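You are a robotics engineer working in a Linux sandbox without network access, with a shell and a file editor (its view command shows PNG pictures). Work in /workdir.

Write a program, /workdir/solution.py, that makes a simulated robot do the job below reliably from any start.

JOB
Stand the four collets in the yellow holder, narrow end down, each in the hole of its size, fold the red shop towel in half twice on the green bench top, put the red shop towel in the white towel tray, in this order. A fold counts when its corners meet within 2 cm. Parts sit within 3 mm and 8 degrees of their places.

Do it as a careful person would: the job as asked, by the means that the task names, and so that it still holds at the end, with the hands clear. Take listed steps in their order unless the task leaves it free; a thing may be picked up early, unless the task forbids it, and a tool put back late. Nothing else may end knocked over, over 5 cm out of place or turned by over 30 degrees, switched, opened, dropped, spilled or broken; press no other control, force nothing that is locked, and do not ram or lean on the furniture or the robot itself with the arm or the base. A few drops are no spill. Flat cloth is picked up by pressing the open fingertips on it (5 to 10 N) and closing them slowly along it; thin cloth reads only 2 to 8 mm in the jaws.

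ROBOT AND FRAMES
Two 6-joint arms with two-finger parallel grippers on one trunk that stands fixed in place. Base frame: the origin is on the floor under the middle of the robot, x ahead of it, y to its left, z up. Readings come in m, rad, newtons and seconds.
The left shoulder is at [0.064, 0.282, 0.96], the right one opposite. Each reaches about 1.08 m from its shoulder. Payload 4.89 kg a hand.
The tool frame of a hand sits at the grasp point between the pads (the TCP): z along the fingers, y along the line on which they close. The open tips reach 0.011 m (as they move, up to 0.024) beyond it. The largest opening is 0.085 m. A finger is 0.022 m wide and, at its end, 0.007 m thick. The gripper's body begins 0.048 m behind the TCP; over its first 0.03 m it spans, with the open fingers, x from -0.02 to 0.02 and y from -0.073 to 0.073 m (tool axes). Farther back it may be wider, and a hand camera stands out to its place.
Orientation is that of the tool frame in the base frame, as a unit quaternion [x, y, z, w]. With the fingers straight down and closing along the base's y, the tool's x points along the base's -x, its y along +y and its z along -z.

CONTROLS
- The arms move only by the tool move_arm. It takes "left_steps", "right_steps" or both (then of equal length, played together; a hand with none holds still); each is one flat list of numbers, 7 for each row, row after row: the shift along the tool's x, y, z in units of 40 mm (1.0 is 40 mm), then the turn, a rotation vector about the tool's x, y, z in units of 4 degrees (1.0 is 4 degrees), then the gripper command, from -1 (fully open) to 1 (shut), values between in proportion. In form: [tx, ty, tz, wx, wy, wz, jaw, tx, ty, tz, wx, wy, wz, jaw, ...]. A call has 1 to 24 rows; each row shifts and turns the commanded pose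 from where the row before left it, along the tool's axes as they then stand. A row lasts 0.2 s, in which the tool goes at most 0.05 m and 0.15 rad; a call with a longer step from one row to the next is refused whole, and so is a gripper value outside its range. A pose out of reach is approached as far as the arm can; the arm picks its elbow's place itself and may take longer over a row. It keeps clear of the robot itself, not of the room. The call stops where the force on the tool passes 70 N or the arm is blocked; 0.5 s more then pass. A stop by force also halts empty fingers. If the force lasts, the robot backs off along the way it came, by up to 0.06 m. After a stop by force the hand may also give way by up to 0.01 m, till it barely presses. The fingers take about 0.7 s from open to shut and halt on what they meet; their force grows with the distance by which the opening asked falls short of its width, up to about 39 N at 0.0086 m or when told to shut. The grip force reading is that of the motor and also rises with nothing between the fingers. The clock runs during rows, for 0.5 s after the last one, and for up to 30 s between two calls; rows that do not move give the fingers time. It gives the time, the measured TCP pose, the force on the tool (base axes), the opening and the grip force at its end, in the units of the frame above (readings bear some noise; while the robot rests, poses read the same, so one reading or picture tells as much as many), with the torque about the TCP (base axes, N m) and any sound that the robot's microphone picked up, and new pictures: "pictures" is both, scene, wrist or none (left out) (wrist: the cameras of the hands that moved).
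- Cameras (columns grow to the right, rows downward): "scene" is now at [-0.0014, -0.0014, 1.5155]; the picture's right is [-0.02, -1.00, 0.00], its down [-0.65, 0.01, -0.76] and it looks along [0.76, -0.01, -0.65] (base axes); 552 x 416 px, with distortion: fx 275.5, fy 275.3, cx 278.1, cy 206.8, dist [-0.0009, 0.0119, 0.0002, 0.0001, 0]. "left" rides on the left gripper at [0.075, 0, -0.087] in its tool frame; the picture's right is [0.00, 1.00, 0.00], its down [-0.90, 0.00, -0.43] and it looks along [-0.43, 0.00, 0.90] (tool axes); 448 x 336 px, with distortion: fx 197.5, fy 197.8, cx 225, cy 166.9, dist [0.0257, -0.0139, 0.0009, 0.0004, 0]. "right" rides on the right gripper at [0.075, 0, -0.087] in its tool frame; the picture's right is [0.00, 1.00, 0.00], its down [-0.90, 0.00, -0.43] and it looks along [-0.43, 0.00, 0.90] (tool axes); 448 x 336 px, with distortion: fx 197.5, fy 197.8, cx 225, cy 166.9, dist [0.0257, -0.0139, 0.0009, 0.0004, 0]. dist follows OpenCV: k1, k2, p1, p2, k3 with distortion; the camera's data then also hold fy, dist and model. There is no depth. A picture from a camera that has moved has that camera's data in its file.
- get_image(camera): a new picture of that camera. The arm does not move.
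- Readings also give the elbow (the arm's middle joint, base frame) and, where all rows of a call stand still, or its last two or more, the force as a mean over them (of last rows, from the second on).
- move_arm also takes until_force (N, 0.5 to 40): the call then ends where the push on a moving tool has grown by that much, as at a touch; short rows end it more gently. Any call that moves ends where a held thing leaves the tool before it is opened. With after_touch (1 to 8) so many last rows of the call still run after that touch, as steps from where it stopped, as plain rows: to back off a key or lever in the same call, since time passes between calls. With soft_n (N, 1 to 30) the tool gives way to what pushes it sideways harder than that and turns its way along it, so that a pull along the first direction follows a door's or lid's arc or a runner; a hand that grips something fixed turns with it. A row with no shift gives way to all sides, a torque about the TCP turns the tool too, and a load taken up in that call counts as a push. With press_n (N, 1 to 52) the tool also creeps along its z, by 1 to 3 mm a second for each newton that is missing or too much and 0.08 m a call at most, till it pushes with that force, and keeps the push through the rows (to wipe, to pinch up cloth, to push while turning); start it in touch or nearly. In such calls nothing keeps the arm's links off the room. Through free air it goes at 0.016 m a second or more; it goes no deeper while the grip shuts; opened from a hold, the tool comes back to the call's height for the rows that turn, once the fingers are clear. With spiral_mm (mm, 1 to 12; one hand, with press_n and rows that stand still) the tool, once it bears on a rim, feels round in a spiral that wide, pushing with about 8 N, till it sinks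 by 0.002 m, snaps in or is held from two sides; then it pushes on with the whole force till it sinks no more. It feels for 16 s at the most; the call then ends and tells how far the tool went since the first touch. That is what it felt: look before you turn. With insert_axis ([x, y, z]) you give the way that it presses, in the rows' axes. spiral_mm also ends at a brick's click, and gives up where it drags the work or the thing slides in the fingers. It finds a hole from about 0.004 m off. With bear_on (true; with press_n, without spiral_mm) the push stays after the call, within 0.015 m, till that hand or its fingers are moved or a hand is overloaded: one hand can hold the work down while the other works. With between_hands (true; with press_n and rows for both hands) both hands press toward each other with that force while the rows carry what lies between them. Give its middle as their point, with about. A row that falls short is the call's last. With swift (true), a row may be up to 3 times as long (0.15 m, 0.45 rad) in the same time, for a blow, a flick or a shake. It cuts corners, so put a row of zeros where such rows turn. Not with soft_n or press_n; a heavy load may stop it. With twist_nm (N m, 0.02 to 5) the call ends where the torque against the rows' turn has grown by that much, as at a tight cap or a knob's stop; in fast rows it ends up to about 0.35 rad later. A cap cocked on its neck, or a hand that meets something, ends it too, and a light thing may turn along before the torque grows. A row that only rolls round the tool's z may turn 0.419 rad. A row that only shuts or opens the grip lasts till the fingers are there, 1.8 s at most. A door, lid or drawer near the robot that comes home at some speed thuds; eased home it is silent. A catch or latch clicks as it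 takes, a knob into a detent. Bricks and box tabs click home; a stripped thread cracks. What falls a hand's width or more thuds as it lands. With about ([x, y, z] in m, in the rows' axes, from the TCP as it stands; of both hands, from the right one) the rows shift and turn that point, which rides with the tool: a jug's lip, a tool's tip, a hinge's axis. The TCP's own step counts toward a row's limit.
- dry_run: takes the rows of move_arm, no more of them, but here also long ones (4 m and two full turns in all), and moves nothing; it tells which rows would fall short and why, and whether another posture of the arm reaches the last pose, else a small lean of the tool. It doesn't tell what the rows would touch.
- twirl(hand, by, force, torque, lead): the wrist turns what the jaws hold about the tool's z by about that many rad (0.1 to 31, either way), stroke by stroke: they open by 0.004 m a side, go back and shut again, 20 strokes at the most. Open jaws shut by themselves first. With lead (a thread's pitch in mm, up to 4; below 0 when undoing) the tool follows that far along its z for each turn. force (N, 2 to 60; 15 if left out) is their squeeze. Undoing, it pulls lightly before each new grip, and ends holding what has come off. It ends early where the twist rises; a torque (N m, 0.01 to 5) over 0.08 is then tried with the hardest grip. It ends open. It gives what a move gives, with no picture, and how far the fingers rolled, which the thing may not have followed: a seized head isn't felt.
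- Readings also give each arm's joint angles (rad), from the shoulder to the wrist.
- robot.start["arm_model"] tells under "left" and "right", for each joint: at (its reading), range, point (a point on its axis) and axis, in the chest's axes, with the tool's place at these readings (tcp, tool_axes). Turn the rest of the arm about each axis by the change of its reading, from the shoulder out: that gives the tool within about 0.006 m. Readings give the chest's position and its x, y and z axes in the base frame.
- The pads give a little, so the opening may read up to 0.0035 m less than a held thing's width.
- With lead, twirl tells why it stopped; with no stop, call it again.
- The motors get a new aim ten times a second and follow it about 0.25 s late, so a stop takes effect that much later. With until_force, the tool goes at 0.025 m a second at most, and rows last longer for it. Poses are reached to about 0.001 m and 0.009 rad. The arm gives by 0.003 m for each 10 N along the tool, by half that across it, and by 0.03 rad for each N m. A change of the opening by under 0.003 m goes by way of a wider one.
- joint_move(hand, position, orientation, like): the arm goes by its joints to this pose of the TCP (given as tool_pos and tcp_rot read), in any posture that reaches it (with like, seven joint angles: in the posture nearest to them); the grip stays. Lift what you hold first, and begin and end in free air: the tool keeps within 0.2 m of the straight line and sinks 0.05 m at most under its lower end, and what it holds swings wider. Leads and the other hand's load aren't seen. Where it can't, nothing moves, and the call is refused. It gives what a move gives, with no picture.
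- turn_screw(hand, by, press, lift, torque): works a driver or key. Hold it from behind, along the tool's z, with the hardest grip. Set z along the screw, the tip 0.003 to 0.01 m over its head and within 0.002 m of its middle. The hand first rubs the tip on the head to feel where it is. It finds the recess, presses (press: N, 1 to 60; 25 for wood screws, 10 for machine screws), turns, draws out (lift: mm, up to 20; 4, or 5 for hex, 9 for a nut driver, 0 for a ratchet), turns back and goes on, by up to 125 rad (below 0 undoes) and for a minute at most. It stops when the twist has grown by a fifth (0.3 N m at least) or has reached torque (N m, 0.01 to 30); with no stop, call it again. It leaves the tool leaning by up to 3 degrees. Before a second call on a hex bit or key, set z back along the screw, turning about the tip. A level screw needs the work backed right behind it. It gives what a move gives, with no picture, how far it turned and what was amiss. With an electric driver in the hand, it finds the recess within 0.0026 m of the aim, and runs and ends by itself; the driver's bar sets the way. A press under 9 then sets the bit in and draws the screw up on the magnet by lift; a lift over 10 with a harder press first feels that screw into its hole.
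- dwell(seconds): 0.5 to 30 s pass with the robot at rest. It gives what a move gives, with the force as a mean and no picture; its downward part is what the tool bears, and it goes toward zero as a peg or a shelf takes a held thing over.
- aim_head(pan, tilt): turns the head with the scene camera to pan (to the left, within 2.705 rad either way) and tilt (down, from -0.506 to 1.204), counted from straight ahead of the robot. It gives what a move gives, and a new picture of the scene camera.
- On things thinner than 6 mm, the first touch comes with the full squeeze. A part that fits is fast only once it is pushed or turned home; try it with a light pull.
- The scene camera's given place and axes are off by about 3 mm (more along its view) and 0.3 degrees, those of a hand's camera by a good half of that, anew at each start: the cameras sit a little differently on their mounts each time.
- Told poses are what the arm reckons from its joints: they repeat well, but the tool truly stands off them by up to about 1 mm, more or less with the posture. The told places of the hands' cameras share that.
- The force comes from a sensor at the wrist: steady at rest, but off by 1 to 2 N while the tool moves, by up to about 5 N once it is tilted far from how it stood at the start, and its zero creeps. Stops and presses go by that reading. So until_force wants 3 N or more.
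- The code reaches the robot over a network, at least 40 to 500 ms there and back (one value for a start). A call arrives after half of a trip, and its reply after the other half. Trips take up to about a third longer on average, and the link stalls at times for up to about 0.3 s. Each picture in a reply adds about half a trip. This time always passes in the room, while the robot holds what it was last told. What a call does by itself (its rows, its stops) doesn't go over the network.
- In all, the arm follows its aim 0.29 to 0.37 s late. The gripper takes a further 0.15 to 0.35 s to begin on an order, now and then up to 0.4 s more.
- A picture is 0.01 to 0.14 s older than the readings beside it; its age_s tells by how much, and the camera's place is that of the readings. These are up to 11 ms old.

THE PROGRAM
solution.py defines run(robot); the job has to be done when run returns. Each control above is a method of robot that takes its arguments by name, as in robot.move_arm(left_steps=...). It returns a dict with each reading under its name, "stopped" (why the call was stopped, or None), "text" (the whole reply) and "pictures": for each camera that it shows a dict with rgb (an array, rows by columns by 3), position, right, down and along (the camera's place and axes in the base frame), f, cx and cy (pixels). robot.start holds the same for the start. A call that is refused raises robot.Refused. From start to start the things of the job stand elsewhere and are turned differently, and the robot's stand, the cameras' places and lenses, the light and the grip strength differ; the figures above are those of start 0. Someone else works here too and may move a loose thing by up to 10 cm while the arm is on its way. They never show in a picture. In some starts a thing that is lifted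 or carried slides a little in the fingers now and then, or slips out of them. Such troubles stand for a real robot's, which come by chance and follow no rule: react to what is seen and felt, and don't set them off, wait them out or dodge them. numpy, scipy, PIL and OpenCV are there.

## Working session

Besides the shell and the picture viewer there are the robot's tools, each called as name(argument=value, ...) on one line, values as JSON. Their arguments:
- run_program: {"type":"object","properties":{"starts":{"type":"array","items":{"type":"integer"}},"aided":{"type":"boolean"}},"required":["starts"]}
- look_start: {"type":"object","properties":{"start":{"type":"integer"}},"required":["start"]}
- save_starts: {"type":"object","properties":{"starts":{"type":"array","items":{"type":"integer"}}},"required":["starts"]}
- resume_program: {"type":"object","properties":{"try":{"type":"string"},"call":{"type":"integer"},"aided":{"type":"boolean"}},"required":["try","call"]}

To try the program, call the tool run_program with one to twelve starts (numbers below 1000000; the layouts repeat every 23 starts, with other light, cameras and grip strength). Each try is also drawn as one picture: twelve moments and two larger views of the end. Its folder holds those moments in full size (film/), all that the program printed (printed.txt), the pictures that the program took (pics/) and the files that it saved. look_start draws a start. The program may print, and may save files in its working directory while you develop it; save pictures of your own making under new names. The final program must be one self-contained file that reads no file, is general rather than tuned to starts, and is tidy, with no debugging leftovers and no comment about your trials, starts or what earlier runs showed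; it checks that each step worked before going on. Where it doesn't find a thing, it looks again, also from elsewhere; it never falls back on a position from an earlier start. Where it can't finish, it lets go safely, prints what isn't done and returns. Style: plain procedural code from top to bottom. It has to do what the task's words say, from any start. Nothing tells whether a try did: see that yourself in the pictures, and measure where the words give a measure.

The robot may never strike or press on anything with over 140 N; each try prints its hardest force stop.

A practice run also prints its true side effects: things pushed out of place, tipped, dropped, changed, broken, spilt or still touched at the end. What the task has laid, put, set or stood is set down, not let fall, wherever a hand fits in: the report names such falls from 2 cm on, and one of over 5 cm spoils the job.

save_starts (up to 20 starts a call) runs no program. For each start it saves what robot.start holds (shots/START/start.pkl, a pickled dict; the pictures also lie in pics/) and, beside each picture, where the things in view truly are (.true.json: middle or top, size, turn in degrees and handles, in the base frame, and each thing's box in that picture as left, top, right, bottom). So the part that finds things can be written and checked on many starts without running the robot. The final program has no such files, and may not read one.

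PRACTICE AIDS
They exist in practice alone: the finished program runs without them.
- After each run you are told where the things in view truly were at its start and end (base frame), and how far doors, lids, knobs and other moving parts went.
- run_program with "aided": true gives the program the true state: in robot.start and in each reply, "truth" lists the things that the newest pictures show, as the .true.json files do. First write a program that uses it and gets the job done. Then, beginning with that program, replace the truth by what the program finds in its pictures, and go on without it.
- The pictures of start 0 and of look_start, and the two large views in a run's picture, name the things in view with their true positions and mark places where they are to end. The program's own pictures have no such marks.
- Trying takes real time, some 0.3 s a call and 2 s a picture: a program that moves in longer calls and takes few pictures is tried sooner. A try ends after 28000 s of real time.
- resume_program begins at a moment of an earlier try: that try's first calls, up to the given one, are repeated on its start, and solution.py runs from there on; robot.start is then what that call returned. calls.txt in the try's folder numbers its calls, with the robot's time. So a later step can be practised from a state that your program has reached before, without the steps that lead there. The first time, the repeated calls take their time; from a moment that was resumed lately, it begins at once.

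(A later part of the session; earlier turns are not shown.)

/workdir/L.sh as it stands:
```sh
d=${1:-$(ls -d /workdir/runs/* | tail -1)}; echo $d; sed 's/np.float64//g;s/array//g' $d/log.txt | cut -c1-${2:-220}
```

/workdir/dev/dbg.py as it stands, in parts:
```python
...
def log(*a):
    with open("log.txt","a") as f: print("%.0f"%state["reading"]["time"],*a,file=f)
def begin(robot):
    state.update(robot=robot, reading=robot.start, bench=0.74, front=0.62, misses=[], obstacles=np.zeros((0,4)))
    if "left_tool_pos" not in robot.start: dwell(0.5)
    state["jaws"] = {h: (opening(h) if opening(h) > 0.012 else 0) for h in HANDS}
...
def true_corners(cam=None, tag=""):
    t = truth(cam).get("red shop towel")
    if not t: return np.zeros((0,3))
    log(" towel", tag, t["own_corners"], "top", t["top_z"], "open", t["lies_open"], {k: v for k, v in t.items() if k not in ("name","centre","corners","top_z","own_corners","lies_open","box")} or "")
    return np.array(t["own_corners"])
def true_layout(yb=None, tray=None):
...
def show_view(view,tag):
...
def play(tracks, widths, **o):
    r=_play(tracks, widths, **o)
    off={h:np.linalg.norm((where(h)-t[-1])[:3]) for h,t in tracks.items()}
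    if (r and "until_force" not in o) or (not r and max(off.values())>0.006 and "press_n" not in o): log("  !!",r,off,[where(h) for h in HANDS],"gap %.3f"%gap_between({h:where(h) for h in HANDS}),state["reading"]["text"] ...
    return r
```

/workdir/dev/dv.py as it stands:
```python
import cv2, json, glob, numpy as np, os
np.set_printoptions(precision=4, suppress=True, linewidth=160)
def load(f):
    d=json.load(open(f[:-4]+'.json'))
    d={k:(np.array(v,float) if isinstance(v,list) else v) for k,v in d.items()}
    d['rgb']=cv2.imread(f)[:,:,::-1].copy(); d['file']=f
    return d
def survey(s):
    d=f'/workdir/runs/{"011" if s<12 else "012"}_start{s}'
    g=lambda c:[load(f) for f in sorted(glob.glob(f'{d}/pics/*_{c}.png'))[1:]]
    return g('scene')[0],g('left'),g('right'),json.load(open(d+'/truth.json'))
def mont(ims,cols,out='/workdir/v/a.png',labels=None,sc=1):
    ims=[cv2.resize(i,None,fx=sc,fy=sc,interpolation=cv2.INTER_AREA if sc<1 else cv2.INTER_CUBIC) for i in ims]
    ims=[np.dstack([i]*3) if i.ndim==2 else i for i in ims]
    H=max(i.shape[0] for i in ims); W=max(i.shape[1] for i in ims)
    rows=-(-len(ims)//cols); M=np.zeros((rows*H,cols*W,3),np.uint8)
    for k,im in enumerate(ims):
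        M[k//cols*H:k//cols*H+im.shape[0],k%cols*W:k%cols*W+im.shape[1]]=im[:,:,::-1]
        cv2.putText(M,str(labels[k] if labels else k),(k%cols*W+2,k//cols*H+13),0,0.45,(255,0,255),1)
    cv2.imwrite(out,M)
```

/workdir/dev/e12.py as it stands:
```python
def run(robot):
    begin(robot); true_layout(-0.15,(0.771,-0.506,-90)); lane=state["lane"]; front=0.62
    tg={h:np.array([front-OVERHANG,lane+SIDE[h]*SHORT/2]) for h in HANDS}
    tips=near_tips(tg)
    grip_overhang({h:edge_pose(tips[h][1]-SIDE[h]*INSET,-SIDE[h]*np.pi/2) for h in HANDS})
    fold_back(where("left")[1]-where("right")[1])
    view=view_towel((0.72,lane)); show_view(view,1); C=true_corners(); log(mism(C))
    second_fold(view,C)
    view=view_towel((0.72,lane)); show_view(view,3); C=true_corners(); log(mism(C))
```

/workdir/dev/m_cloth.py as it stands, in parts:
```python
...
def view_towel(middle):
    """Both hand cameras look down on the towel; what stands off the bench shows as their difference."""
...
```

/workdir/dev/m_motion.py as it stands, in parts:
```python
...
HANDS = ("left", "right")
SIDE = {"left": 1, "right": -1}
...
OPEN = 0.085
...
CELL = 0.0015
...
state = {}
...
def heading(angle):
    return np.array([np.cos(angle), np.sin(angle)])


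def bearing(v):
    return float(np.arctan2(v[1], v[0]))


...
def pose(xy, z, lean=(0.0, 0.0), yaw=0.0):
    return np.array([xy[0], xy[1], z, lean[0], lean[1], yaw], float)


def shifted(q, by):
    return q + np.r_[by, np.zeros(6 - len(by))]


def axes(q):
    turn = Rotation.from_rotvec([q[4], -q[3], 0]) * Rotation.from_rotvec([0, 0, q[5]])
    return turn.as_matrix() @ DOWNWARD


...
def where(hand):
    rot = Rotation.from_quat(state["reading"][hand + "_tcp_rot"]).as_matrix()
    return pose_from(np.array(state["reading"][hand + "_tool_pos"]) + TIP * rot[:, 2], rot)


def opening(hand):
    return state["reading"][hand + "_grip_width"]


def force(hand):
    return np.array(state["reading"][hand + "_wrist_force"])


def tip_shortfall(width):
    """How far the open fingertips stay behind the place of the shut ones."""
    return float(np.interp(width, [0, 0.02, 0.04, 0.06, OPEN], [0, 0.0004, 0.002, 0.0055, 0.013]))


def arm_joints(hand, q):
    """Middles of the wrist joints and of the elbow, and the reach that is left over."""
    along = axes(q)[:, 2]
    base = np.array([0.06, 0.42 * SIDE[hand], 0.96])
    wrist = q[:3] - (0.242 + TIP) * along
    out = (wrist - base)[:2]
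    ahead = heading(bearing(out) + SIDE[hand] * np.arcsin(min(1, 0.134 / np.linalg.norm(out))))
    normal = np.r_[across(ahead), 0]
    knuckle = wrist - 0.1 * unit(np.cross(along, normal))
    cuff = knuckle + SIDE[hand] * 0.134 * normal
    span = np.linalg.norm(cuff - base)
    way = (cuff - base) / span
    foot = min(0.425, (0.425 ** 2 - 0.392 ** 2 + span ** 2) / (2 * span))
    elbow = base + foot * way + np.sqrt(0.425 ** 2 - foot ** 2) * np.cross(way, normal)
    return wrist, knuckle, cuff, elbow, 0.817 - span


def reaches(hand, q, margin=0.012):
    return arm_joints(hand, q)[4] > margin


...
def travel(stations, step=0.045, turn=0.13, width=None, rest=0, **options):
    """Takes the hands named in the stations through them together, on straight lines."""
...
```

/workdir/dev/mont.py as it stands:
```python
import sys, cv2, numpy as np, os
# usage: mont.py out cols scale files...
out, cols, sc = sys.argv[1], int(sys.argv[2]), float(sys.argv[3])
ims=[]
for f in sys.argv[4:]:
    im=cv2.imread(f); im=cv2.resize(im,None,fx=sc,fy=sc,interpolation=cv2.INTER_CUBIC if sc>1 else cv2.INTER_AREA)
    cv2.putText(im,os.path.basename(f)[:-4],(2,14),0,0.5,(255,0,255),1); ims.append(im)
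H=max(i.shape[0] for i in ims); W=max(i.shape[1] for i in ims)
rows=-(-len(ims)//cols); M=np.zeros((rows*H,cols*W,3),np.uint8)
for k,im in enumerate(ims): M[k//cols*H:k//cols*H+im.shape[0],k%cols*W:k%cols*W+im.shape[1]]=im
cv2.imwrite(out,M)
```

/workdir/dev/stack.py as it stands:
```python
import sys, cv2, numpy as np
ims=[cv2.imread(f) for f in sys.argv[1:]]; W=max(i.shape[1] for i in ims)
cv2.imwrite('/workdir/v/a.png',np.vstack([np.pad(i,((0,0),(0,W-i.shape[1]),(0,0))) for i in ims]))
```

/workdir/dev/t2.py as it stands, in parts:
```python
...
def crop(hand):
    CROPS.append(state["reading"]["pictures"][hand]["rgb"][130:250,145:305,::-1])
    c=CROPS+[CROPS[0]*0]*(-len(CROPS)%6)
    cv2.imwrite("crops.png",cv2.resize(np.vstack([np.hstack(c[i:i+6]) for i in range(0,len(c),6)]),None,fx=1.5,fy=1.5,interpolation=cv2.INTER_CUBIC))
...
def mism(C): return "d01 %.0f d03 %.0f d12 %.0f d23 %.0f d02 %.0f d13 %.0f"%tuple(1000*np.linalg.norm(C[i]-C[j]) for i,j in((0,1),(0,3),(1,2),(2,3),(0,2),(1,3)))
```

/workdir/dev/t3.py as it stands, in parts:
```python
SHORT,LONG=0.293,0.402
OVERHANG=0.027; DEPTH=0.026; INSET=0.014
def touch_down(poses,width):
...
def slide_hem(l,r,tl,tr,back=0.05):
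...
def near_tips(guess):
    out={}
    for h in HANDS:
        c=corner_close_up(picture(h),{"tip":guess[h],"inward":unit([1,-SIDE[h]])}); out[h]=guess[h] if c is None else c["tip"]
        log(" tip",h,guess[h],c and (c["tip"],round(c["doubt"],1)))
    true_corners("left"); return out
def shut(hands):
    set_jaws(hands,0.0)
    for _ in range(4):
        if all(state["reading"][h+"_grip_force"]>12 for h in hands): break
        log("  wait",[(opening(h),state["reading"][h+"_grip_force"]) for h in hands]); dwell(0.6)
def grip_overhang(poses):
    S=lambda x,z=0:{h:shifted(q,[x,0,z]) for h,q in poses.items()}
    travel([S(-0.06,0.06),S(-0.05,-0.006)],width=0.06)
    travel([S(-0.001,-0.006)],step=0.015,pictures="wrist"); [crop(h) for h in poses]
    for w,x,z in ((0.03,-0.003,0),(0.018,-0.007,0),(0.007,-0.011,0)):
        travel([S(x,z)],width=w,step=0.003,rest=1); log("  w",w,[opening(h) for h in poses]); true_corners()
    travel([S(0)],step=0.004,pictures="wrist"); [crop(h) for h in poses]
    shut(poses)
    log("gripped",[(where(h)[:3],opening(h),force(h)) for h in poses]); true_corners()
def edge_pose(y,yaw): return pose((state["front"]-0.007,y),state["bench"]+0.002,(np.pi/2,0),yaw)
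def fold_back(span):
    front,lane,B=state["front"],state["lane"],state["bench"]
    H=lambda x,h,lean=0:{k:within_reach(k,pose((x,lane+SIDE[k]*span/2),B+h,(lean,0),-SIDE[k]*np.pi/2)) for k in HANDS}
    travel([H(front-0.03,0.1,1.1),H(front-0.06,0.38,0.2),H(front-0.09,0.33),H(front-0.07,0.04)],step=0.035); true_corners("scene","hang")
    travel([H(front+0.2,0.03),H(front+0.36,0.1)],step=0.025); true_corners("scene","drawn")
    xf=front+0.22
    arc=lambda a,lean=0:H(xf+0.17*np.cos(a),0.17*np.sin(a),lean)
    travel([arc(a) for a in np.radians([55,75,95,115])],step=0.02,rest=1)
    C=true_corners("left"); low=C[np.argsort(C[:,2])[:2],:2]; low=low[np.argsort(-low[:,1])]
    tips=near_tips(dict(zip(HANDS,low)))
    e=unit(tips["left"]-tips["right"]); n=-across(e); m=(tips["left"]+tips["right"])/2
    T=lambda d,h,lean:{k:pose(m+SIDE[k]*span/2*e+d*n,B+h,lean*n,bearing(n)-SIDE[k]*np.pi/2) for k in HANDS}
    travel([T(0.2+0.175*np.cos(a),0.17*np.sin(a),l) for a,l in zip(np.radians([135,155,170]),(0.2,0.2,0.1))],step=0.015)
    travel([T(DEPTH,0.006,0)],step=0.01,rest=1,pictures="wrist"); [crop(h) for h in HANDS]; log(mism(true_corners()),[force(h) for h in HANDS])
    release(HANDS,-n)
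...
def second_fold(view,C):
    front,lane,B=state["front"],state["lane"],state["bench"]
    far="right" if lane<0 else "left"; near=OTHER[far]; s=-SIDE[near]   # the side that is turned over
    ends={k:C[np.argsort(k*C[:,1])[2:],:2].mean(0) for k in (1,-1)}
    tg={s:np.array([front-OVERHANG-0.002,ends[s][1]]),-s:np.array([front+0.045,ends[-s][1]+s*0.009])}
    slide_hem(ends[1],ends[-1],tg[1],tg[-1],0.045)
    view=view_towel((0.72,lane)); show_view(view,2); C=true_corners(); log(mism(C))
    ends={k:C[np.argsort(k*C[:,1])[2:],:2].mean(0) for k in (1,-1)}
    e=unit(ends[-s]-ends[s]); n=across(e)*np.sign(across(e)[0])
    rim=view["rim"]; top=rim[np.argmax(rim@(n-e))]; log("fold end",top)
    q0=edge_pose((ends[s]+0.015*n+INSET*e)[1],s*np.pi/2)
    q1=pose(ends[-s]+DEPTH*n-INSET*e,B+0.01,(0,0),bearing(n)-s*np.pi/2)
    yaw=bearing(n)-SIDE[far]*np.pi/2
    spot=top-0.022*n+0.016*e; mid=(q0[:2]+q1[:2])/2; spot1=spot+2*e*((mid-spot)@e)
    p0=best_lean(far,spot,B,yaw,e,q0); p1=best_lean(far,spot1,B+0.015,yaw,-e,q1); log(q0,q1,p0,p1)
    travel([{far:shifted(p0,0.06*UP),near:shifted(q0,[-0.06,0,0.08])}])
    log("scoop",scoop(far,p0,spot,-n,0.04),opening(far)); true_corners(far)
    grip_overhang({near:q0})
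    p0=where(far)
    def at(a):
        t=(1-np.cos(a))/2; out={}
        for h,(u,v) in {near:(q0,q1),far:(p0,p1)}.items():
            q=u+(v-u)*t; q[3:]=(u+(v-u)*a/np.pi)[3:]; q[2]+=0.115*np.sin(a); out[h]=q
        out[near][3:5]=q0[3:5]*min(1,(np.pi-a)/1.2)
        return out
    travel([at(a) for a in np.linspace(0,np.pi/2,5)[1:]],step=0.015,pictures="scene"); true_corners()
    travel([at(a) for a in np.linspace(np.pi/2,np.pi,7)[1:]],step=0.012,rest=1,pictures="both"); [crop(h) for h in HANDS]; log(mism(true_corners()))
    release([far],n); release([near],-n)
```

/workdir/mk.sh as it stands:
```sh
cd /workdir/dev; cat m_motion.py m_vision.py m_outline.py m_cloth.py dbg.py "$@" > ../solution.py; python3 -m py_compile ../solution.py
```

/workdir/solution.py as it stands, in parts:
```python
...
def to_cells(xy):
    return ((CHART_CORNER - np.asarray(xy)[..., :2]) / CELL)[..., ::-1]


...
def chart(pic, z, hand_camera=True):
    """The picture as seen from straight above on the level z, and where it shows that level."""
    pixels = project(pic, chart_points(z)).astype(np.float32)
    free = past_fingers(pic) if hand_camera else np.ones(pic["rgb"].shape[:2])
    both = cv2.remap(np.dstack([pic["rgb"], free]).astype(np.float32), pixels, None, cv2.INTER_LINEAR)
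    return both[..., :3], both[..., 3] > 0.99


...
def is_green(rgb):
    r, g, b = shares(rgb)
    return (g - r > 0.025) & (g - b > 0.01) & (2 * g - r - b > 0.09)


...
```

resume_program(try="runs/023_start17", call=27, aided=true)

```text
start 17: the program crashed; ended at 207 s after 55 calls; force stops 0; side effects: shop towel on the floor; picture: runs/025_start17/film.png
truly, at the start (base frame, m): large collet middle [0.753, 0.214, 0.763], turned 171.0 degrees; medium collet middle [0.768, 0.426, 0.76], turned 85.0 degrees; small collet middle [0.858, 0.199, 0.757], turned 27.0 degrees; tiny collet middle [0.953, 0.193, 0.756], turned -96.0 degrees; red shop towel middle [0.836, -0.11, 0.758], its own corners [[0.812, -0.151, 0.741], [0.906, -0.213, 0.776], [0.931, -0.112, 0.741], [0.747, 0.008, 0.741]], 30% lying open; green bench top top [0.97, -0.15, 0.74], turned -90.0 degrees; white towel tray top [0.771, -0.506, 0.744], turned -90.0 degrees
truly, at the end (base frame, m): large collet middle [0.753, 0.214, 0.763], turned 171.0 degrees; medium collet middle [0.768, 0.426, 0.76], turned 85.0 degrees; small collet middle [0.858, 0.199, 0.757], turned 27.0 degrees; tiny collet middle [0.953, 0.193, 0.756], turned -96.0 degrees; red shop towel middle [0.588, 0.002, 0.013], its own corners [[0.588, -0.189, 0.001], [0.644, 0.043, 0.001], [0.547, 0.19, 0.011], [0.45, -0.006, 0.001]], 35% lying open; green bench top top [0.97, -0.15, 0.74], turned -90.0 degrees; white towel tray top [0.771, -0.506, 0.744], turned -90.0 degrees; white towel tray middle [0.771, -0.506, 0.755], turned -90.0 degrees
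Traceback (most recent call last):
  File "solution.py", line 691, in run
    view=view_towel((0.72,lane)); show_view(view,3); C=true_corners(); log(mism(C))
  File "solution.py", line 370, in view_towel
    rim = outline_of(mask)
  File "solution.py", line 313, in outline_of
    rim = max(cv2.findContours(fine.astype(np.uint8), cv2.RETR_EXTERNAL, cv2.CHAIN_APPROX_NONE)[0], key=len)
ValueError: max() iterable argument is empty
```

```bash
cd /workdir; sh L.sh | sed 's/ top.*//'| uniq -f1; d=$(ls -d runs/* | tail -1); python3 dev/mont.py v/b.png 4 0.7 $(ls -v $d/pics/*scene.png | tail -2 | head -1) $d/ov_*.png; python3 dev/stack.py $d/crops.png v/b.png
```

```text
/workdir/runs/025_start17
77 gap -0.389 0.12000000000000002 lane -0.08999999999999997
77  tip left [0.593 0.057] (([0.594, 0.058]), (0.8))
77  tip right [ 0.593 -0.236] (([ 0.602, -0.239]), (1.8))
77  towel  [[0.601, -0.236, 0.727], [0.592, 0.055, 0.732], [0.974, 0.057, 0.741], [0.992, -0.223, 0.753]]
82   !! None {'left': (0.06963136840169937), 'right': (0.07264244645805701)} [([ 0.559,  0.045,  0.805,  1.449, -0.008, -1.58 ]), ([ 0.567, -0.226,  0.809,  1.316, -0.   ,  1.573])] gap 0.166 time: 82.1 left_tool_pos: [0
83   !! None {'left': (0.07231586332927273), 'right': (0.08223143159452252)} [([ 0.568,  0.045,  0.793,  1.472, -0.004, -1.578]), ([ 0.57 , -0.225,  0.807,  1.325, -0.002,  1.573])] gap 0.163 time: 83.3 left_tool_pos: [0
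87   !! None {'left': (0.056162581999541154), 'right': (0.0697077997562988)} [([ 0.574,  0.045,  0.785,  1.49 , -0.004, -1.578]), ([ 0.574, -0.223,  0.802,  1.331, -0.013,  1.565])] gap 0.159 time: 87.1 left_tool_pos: [0
87   w 0.03 [0.03, 0.03]
87  towel  [[0.601, -0.236, 0.727], [0.592, 0.055, 0.732], [0.974, 0.057, 0.741], [0.992, -0.223, 0.753]]
89   !! None {'left': (0.0488917871698062), 'right': (0.06455246105428342)} [([ 0.577,  0.045,  0.781,  1.49 , -0.004, -1.578]), ([ 0.577, -0.222,  0.8  ,  1.343, -0.013,  1.565])] gap 0.158 time: 89.0 left_tool_pos: [0.
89   w 0.018 [0.018, 0.018]
89  towel  [[0.601, -0.236, 0.727], [0.592, 0.055, 0.732], [0.974, 0.057, 0.741], [0.992, -0.223, 0.753]]
91   !! None {'left': (0.04221421081743836), 'right': (0.059258525706484114)} [([ 0.579,  0.045,  0.777,  1.499, -0.006, -1.58 ]), ([ 0.579, -0.222,  0.797,  1.343, -0.013,  1.565])] gap 0.158 time: 91.0 left_tool_pos: [
91   w 0.007 [0.0064, 0.0064]
91  towel  [[0.601, -0.236, 0.727], [0.592, 0.055, 0.732], [0.974, 0.057, 0.741], [0.992, -0.223, 0.753]]
92   !! None {'left': (0.043347883780565546), 'right': (0.060917899226522784)} [([ 0.583,  0.044,  0.774,  1.509, -0.006, -1.571]), ([ 0.583, -0.221,  0.795,  1.35 , -0.025,  1.556])] gap 0.155 time: 92.5 left_tool_pos: 
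94 gripped [(([0.583, 0.044, 0.774]), 0.0, ([-2. , -1.2,  4.1])), (([ 0.583, -0.221,  0.795]), 0.0, ([-2.1,  0.9, -0.2]))]
94  towel  [[0.601, -0.236, 0.727], [0.592, 0.055, 0.732], [0.974, 0.057, 0.741], [0.992, -0.223, 0.753]]
100  towel hang [[0.601, -0.236, 0.727], [0.592, 0.055, 0.732], [0.974, 0.057, 0.741], [0.992, -0.223, 0.753]]
106  towel drawn [[0.601, -0.236, 0.727], [0.592, 0.055, 0.732], [0.974, 0.057, 0.741], [0.992, -0.223, 0.753]]
110  towel  [[0.601, -0.236, 0.727], [0.592, 0.055, 0.732], [0.974, 0.057, 0.741], [0.992, -0.223, 0.753]]
110  tip left [0.592 0.055] (([0.598, 0.056]), (1.1))
110  tip right [ 0.601 -0.236] (([ 0.611, -0.24 ]), (1.5))
110  towel  [[0.601, -0.236, 0.727], [0.592, 0.055, 0.732], [0.974, 0.057, 0.741], [0.992, -0.223, 0.753]]
117 d01 291 d03 392 d12 382 d23 281 d02 475 d13 488 [([-0.2, -0.3,  0. ]), ([-0.4,  0. ,  0.6])]
121  towel  [[0.601, -0.236, 0.727], [0.592, 0.055, 0.732], [0.974, 0.057, 0.741], [0.992, -0.223, 0.753]]
121 d01 291 d03 392 d12 382 d23 281 d02 475 d13 488
123  towel  [[0.601, -0.236, 0.727], [0.592, 0.055, 0.732], [0.974, 0.057, 0.741], [0.992, -0.223, 0.753]]
123 d01 291 d03 392 d12 382 d23 281 d02 475 d13 488
126  towel 1 [[0.601, -0.236, 0.727], [0.592, 0.055, 0.732], [0.974, 0.057, 0.741], [0.992, -0.223, 0.753]]
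126  view 1 area 0.1111 [([0.973, 0.055], 1.1, 1.3)]
126  towel  [[0.601, -0.236, 0.727], [0.592, 0.055, 0.732], [0.974, 0.057, 0.741], [0.992, -0.223, 0.753]]
126 d01 291 d03 392 d12 382 d23 281 d02 475 d13 488
142 slid [(([ 0.701,  0.002,  0.741,  0.001,  0.004, -0.259]), ([ 1.4, -0.4,  5.6])), (([ 0.644, -0.207,  0.741,  0.004, -0.003, -0.261]), ([ 1.5, -0.6,  4.7]))]
148  towel 2 [[0.603, -0.259, 0.482], [0.616, 0.028, 0.479], [0.76, 0.018, 0.741], [0.746, -0.26, 0.753]]
148  view 2 area 0.0427 [([0.759, 0.018], 1.7, 2.1)]
148  towel  [[0.603, -0.259, 0.482], [0.616, 0.028, 0.479], [0.76, 0.018, 0.741], [0.746, -0.26, 0.753]]
148 d01 287 d03 306 d12 299 d23 279 d02 410 d13 418
148 fold end [ 0.749 -0.267]
148 no lean
148 [ 0.613 -0.246  0.742  1.571  0.    -1.571] [0.713 0.008 0.75  0.    0.    1.523] [ 0.727 -0.25   0.744  0.019  0.4    1.523] [ 0.74   0.005  0.755 -0.    -0.     1.523]
161 scoop True 0.0024
161  towel  [[0.61, -0.299, 0.485], [0.611, -0.033, 0.444], [0.72, 0.02, 0.741], [0.728, -0.259, 0.754]]
167   w 0.03 [0.0304]
167  towel  [[0.586, -0.318, 0.508], [0.607, -0.069, 0.434], [0.707, 0.021, 0.741], [0.728, -0.259, 0.754]]
169   w 0.018 [0.018]
169  towel  [[0.626, -0.324, 0.492], [0.611, -0.078, 0.425], [0.694, 0.019, 0.741], [0.728, -0.259, 0.754]]
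171   w 0.007 [0.008]
171  towel  [[0.612, -0.326, 0.491], [0.614, -0.077, 0.425], [0.694, 0.019, 0.741], [0.728, -0.259, 0.754]]
174 gripped [(([ 0.609, -0.247,  0.741]), 0.0, ([-13. ,  -0.4,   4.7]))]
174  towel  [[0.615, -0.32, 0.495], [0.612, -0.094, 0.421], [0.688, 0.018, 0.741], [0.727, -0.259, 0.754]]
178  towel  [[0.575, -0.338, 0.607], [0.606, -0.138, 0.442], [0.653, 0.091, 0.741], [0.733, -0.129, 0.871]]
185   !! None {'left': (0.04517140238714272), 'right': (0.049286951816508)} [([ 0.702, -0.009,  0.79 ,  0.51 ,  0.022,  1.142]), ([ 0.743, -0.002,  0.804, -0.012,  0.036,  1.504])] gap -0.039 time: 185.3 left_tool_pos: [
185  towel  [[0.574, -0.23, 0.595], [0.606, -0.06, 0.422], [0.605, 0.203, 0.728], [0.743, -0.007, 0.814]]
185 d01 245 d03 355 d12 403 d23 266 d02 454 d13 419
189  towel  [[0.588, -0.189, 0.001], [0.644, 0.043, 0.001], [0.547, 0.19, 0.011], [0.45, -0.006, 0.001]]
189 d01 239 d03 229 d12 176 d23 219 d02 381 d13 200
191  towel  [[0.588, -0.189, 0.001], [0.644, 0.043, 0.001], [0.547, 0.19, 0.011], [0.45, -0.006, 0.001]]
191 d01 239 d03 229 d12 176 d23 219 d02 381 d13 200
196  towel  [[0.588, -0.189, 0.001], [0.644, 0.043, 0.001], [0.547, 0.19, 0.011], [0.45, -0.006, 0.001]]
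196 d01 239 d03 229 d12 176 d23 219 d02 381 d13 200
198  towel  [[0.588, -0.189, 0.001], [0.644, 0.043, 0.001], [0.547, 0.19, 0.011], [0.45, -0.006, 0.001]]
198 d01 239 d03 229 d12 176 d23 219 d02 381 d13 200
206   !! None {'left': (0.004748376040578061), 'right': (0.007107992112383609)} [([ 0.724,  0.01 ,  1.042, -0.007, -0.149, -1.574]), ([ 0.714, -0.188,  1.037,  0.025,  0.144,  1.572])] gap 0.144 time: 206.1 left_tool_pos
```

View /workdir/v/a.png

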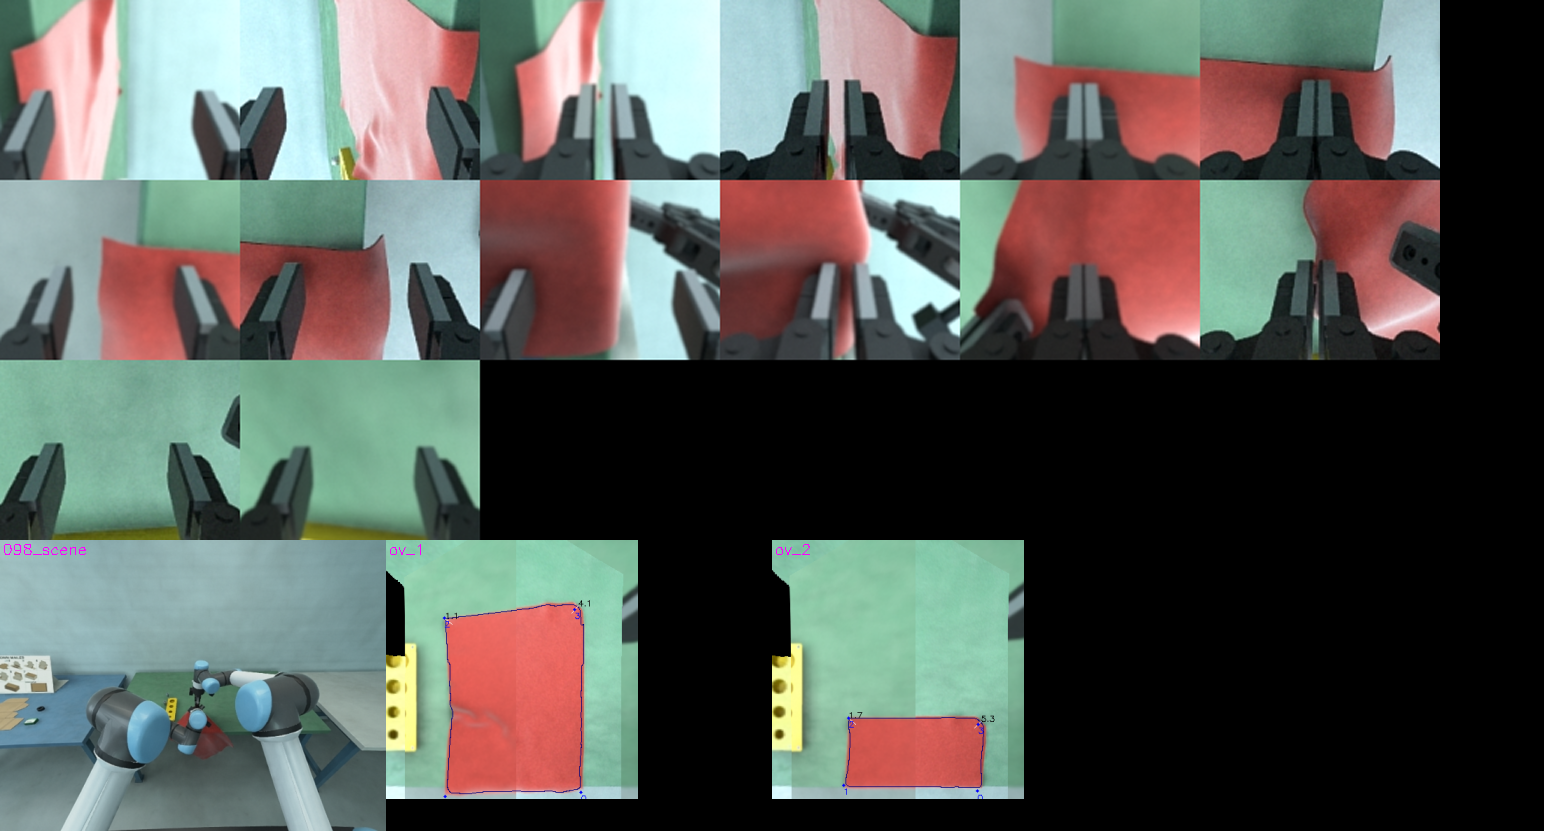

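```bash
cd /workdir; python3 - <<'EOF'
s=open('/workdir/dev/m_motion.py').read()
s=s.replace('''    return wrist, knuckle, cuff, elbow, 0.817 - span
''','''    bend = bearing([(cuff - elbow)[:2] @ ahead, (elbow - cuff)[2]]) + bearing([-along[2], along[:2] @ ahead])
    return wrist, knuckle, cuff, elbow, min(0.817 - span, 0.2 * (3.19 - bend))
''').replace('''and the reach that is left over."""''','''and what is left of the reach or of the wrist's range."""''')
open('/workdir/dev/m_motion.py','w').write(s)
EOF
sh mk.sh t2.py t3.py e12.py; cat > /tmp/a.py <<'EOF'
import sys; sys.path.insert(0,'/workdir/dev')
from dv import *
exec(open('/workdir/solution.py').read())
for h,q in (("left",[0.583,0.044,0.774,1.509,-0.006,-1.571]),("right",[0.583,-0.221,0.795,1.35,-0.025,1.556]),("left",[0.559,0.045,0.805,1.449,-0.008,-1.58]),("right",[0.567,-0.226,0.809,1.316,0,1.573]),("left",[0.609,-0.247,0.741,1.57,0,-1.57])):
    print(h,arm_joints(h,np.array(q))[4]/0.2, arm_joints(h,np.array(q))[2:4])
for y in (-0.2,0,0.1,0.2,0.3):
    print(y,[round(max(l for l in np.arange(0,1.9,0.02) if reaches("left",pose((x,y),0.735,l*heading(a)))),2) for x in (0.57,0.61) for a in (0,-0.4,-0.8)])
for f in sorted(glob.glob('/workdir/runs/020_start*')):
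    out=[]
    for h in HANDS:
        p=load(sorted(glob.glob(f+f'/pics/*_{h}.png'))[-1]); im,ok=chart(p,0.74); g=is_green(cv2.GaussianBlur(im,(0,0),1))
        for dy in (0,-0.3*SIDE[h]):
            c=int(to_cells([0,p['position'][1]+dy])[0]); col=g[:,c-10:c+10].mean(1)>0.5
            r=400+np.argmin(col[400:]); out.append((round(p['position'][1]+dy,2).item(),round(1.25-(r-0.5)*CELL,4).item()))
    print(f[-7:],out)
EOF
python3 /tmp/a.py | sed 's/np.float64//g'
```

```text
left 0.17741162113322195 (array([0.395, 0.155, 0.691]), array([0.379, 0.167, 1.082]))
right 0.0034619815508567524 (array([ 0.334, -0.352,  0.756]), array([ 0.437, -0.326,  1.133]))
left 0.24554197003313807 (array([0.369, 0.159, 0.739]), array([0.358, 0.169, 1.13 ]))
right 0.0035774348117150194 (array([ 0.314, -0.362,  0.779]), array([ 0.429, -0.336,  1.153]))
left 0.18486142037751507 (array([ 0.454, -0.173,  0.641]), array([0.293, 0.069, 0.904]))
-0.2 [(1.86), (1.88), (1.88), (1.8), (1.88), (1.88)]
0 [(1.66), (1.46), (1.44), (1.72), (1.54), (1.52)]
0.1 [(1.46), (1.28), (1.34), (1.52), (1.36), (1.44)]
0.2 [(1.24), (1.16), (1.38), (1.32), (1.26), (1.44)]
0.3 [(1.1), (1.14), (1.5), (1.18), (1.24), (1.5)]
_start1 [(0.1, 0.6088), (-0.2, 0.6088), (-0.28, 0.6132), (0.02, 0.6118)]
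start11 [(0.19, 0.6118), (-0.11, 0.6102), (-0.19, 0.6088), (0.11, 0.6102)]
start15 [(0.27, 0.6118), (-0.03, 0.6118), (-0.11, 0.6088), (0.19, 0.6507)]
start17 [(0.1, 0.6118), (-0.2, 0.6102), (-0.28, 0.6118), (0.02, 0.6132)]
start20 [(0.22, 0.6088), (-0.08, 0.6102), (-0.17, 0.6102), (0.13, 0.6102)]
_start9 [(0.19, 0.6132), (-0.11, 0.6118), (-0.19, 0.6132), (0.11, 0.6132)]
```

```bash
cd /workdir; sed -i 's/front=0.62/front=0.611/' dev/dbg.py; python3 - <<'EOF'
s=open('/workdir/dev/t3.py').read()
a=s.index('def grip_overhang'); b=s.index('def fold_back')
s=s[:a]+'''def lower_pad_at(q,x,z,w):
    a=axes(q)[:,2]; n=np.array([-a[2],0,a[0]])
    return shifted(q,np.array([x,0,z])+a*tip_shortfall(w)+n*w/2)
def grip_overhang(poses):
    S=lambda x,z,w:{h:lower_pad_at(q,x,z,w) for h,q in poses.items()}
    travel([S(-0.035,0.03,0.05),S(-0.04,-0.03,0.05)],width=0.05)
    travel([S(0.001,-0.03,0.05)],step=0.015,pictures="wrist"); [crop(h) for h in poses]; true_corners()
    travel([S(0.001,-0.02,0.05),S(-0.005,-0.011,0.05),S(-0.009,0,0.05)],step=0.005); true_corners()
    ws=list(np.linspace(0.05,0.008,7)[1:])+[0.008]*3
    play({h:[S(-0.009,0,w)[h] for w in [0.05]+ws[:-1]] for h in poses},{h:ws for h in poses}); true_corners(); log([opening(h) for h in poses])
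    travel([S(0,-0.002,0.008)],step=0.004,pictures="wrist"); [crop(h) for h in poses]
    shut(poses)
    log("gripped",[(where(h)[:4],opening(h),force(h)) for h in poses]); true_corners()
    assert all(map(holds_cloth,poses))
def edge_pose(hand,y,yaw):
    for lean in np.arange(1.45,0.9,-0.02):
        q=pose((state["front"]-0.006,y),state["bench"]+0.001,(lean,0),yaw)
        if reaches(hand,shifted(q,[-0.03,0,-0.01]),0.005): break
    return q
'''+s[b:]
s=s.replace('q0=edge_pose(','q0=edge_pose(near,').replace("DEPTH=0.026","DEPTH=0.024")
open('/workdir/dev/t3.py','w').write(s)
EOF
cat > dev/e12.py <<'EOF'
def run(robot):
    begin(robot); true_layout(-0.15,(0.771,-0.506,-90)); lane=state["lane"]; front=state["front"]
    C=true_corners("left")[:,:2]
    tg={h:np.array([front-OVERHANG,lane+SIDE[h]*SHORT/2]) for h in HANDS}
    slide_hem(C[1],C[0],tg["left"],tg["right"])
    travel([{h:pose(tg[h]+[0.04,0],0.84,yaw=-SIDE[h]*np.pi/2) for h in HANDS}],width=OPEN,rest=1)
    tips=near_tips(tg)
    grip_overhang({h:edge_pose(h,tips[h][1]-SIDE[h]*INSET,-SIDE[h]*np.pi/2) for h in HANDS})
    fold_back(where("left")[1]-where("right")[1])
    view=view_towel((0.72,lane)); show_view(view,1); C=true_corners(); log(mism(C))
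    second_fold(view,C)
    view=view_towel((0.72,lane)); show_view(view,3); C=true_corners(); log(mism(C))
EOF
sh mk.sh t2.py t3.py e12.py; cat > L.sh <<'EOF'
d=${1:-$(ls -d /workdir/runs/* | tail -1)}; echo $d; sed 's/np.float64//g;s/array//g;s/ top 0.*open [0-9.]*//;s/0\././g;s/, /,/g' $d/log.txt | awk '{k=$0; sub(/^[0-9]+ /,"",k); if(!(k in seen)) print; seen[k]=1}' | cut -c1-${2:-200}
EOF
```

```text
(no output)
```

resume_program(try="runs/020_start17", call=20, aided=true)

```text
start 17: the program crashed; ended at 99 s after 20 calls; force stops 0; side effects: shop towel is still touched; picture: runs/026_start17/film.png
truly, at the start (base frame, m): large collet middle [0.753, 0.214, 0.763], turned 171.0 degrees; medium collet middle [0.768, 0.426, 0.76], turned 85.0 degrees; small collet middle [0.858, 0.199, 0.757], turned 27.0 degrees; tiny collet middle [0.953, 0.193, 0.756], turned -96.0 degrees; red shop towel middle [0.836, -0.11, 0.758], its own corners [[0.812, -0.151, 0.741], [0.906, -0.213, 0.776], [0.931, -0.112, 0.741], [0.747, 0.008, 0.741]], 30% lying open; green bench top top [0.97, -0.15, 0.74], turned -90.0 degrees; white towel tray top [0.771, -0.506, 0.744], turned -90.0 degrees
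truly, at the end (base frame, m): large collet middle [0.753, 0.214, 0.763], turned 171.0 degrees; medium collet middle [0.768, 0.426, 0.76], turned 85.0 degrees; small collet middle [0.858, 0.199, 0.757], turned 27.0 degrees; tiny collet middle [0.953, 0.193, 0.756], turned -96.0 degrees; red shop towel middle [0.783, -0.096, 0.74], its own corners [[0.585, -0.234, 0.751], [0.607, 0.053, 0.726], [0.972, 0.051, 0.741], [0.982, -0.229, 0.753]], 94% lying open; green bench top top [0.97, -0.15, 0.74], turned -90.0 degrees; white towel tray middle [0.771, -0.506, 0.755], turned -90.0 degrees
Traceback (most recent call last):
  File "solution.py", line 700, in run
    grip_overhang({h:edge_pose(h,tips[h][1]-SIDE[h]*INSET,-SIDE[h]*np.pi/2) for h in HANDS})
    ~~~~~~~~~~~~~^^^^^^^^^^^^^^^^^^^^^^^^^^^^^^^^^^^^^^^^^^^^^^^^^^^^^^^^^^^^^^^^^^^^^^^^^^^
  File "solution.py", line 635, in grip_overhang
    assert all(map(holds_cloth,poses))
           ~~~^^^^^^^^^^^^^^^^^^^^^^^^
AssertionError
```

```bash
cd /workdir; sh L.sh; d=$(ls -d runs/* | tail -1); python3 dev/mont.py v/b.png 4 0.7 $(ls -v $d/pics/*scene.png | tail -2 | head -1) $d/ov_*.png; python3 dev/stack.py $d/crops.png v/b.png
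```

```text
/workdir/runs/026_start17
56 gap -.389 .12000000000000002 lane -.08999999999999997
56  towel  [[.787,-.32,.741],[.599,-.098,.74],[.936,.123,.741],[1.094,-.092,.753]] 
72 slid [(([ .634, .02 , .741, .   ,-.002, .   ]),([-.2,-1.4, 4.9])),(([ .636,-.201, .741, .006,-.008,-.   ]),([ 1.2,-1.7, 6.5]))]
77  tip left [.584 .057] (([.602,.054]),(1.2))
77  tip right [ .584 -.236] (([ .594,-.239]),(.6))
77  towel  [[.591,-.236,.726],[.595,.052,.709],[.972,.051,.741],[.982,-.229,.753]] 
84  towel  [[.591,-.236,.726],[.608,.052,.707],[.972,.051,.741],[.982,-.229,.753]] 
87  towel  [[.583,-.235,.746],[.595,.052,.733],[.972,.051,.741],[.982,-.229,.753]] 
90  towel  [[.583,-.233,.748],[.598,.052,.732],[.972,.051,.741],[.982,-.229,.753]] 
90 [.008,.0072]
93   wait [(.0,9.9),(.002,3.1)]
95   wait [(.0,1.5),(.002,3.4)]
96   wait [(.0,1.0),(.002,3.3)]
98   wait [(.0,1.5),(.002,29.8)]
99 gripped [(([.605,.039,.743,1.453]),.0,([-1.7,-1.2, 3.7])),(([ .606,-.225, .744, 1.231]),.002,([-1.6, .9, 2.3]))]
99  towel  [[.585,-.234,.751],[.607,.053,.726],[.972,.051,.741],[.982,-.229,.753]] ls: cannot access 'runs/026_start17/pics/*scene.png': No such file or directory
[ WARN:0@0.008] global loadsave.cpp:275 findDecoder imread_('runs/026_start17/ov_*.png'): can't open/read file: check file path/integrity
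Traceback (most recent call last):
  File "/workdir/dev/mont.py", line 6, in <module>
    im=cv2.imread(f); im=cv2.resize(im,None,fx=sc,fy=sc,interpolation=cv2.INTER_CUBIC if sc>1 else cv2.INTER_AREA)
                         ~~~~~~~~~~^^^^^^^^^^^^^^^^^^^^^^^^^^^^^^^^^^^^^^^^^^^^^^^^^^^^^^^^^^^^^^^^^^^^^^^^^^^^^^^
cv2.error: OpenCV(4.12.0) /io/opencv/modules/imgproc/src/resize.cpp:4208: error: (-215:Assertion failed) !ssize.empty() in function 'resize'
```

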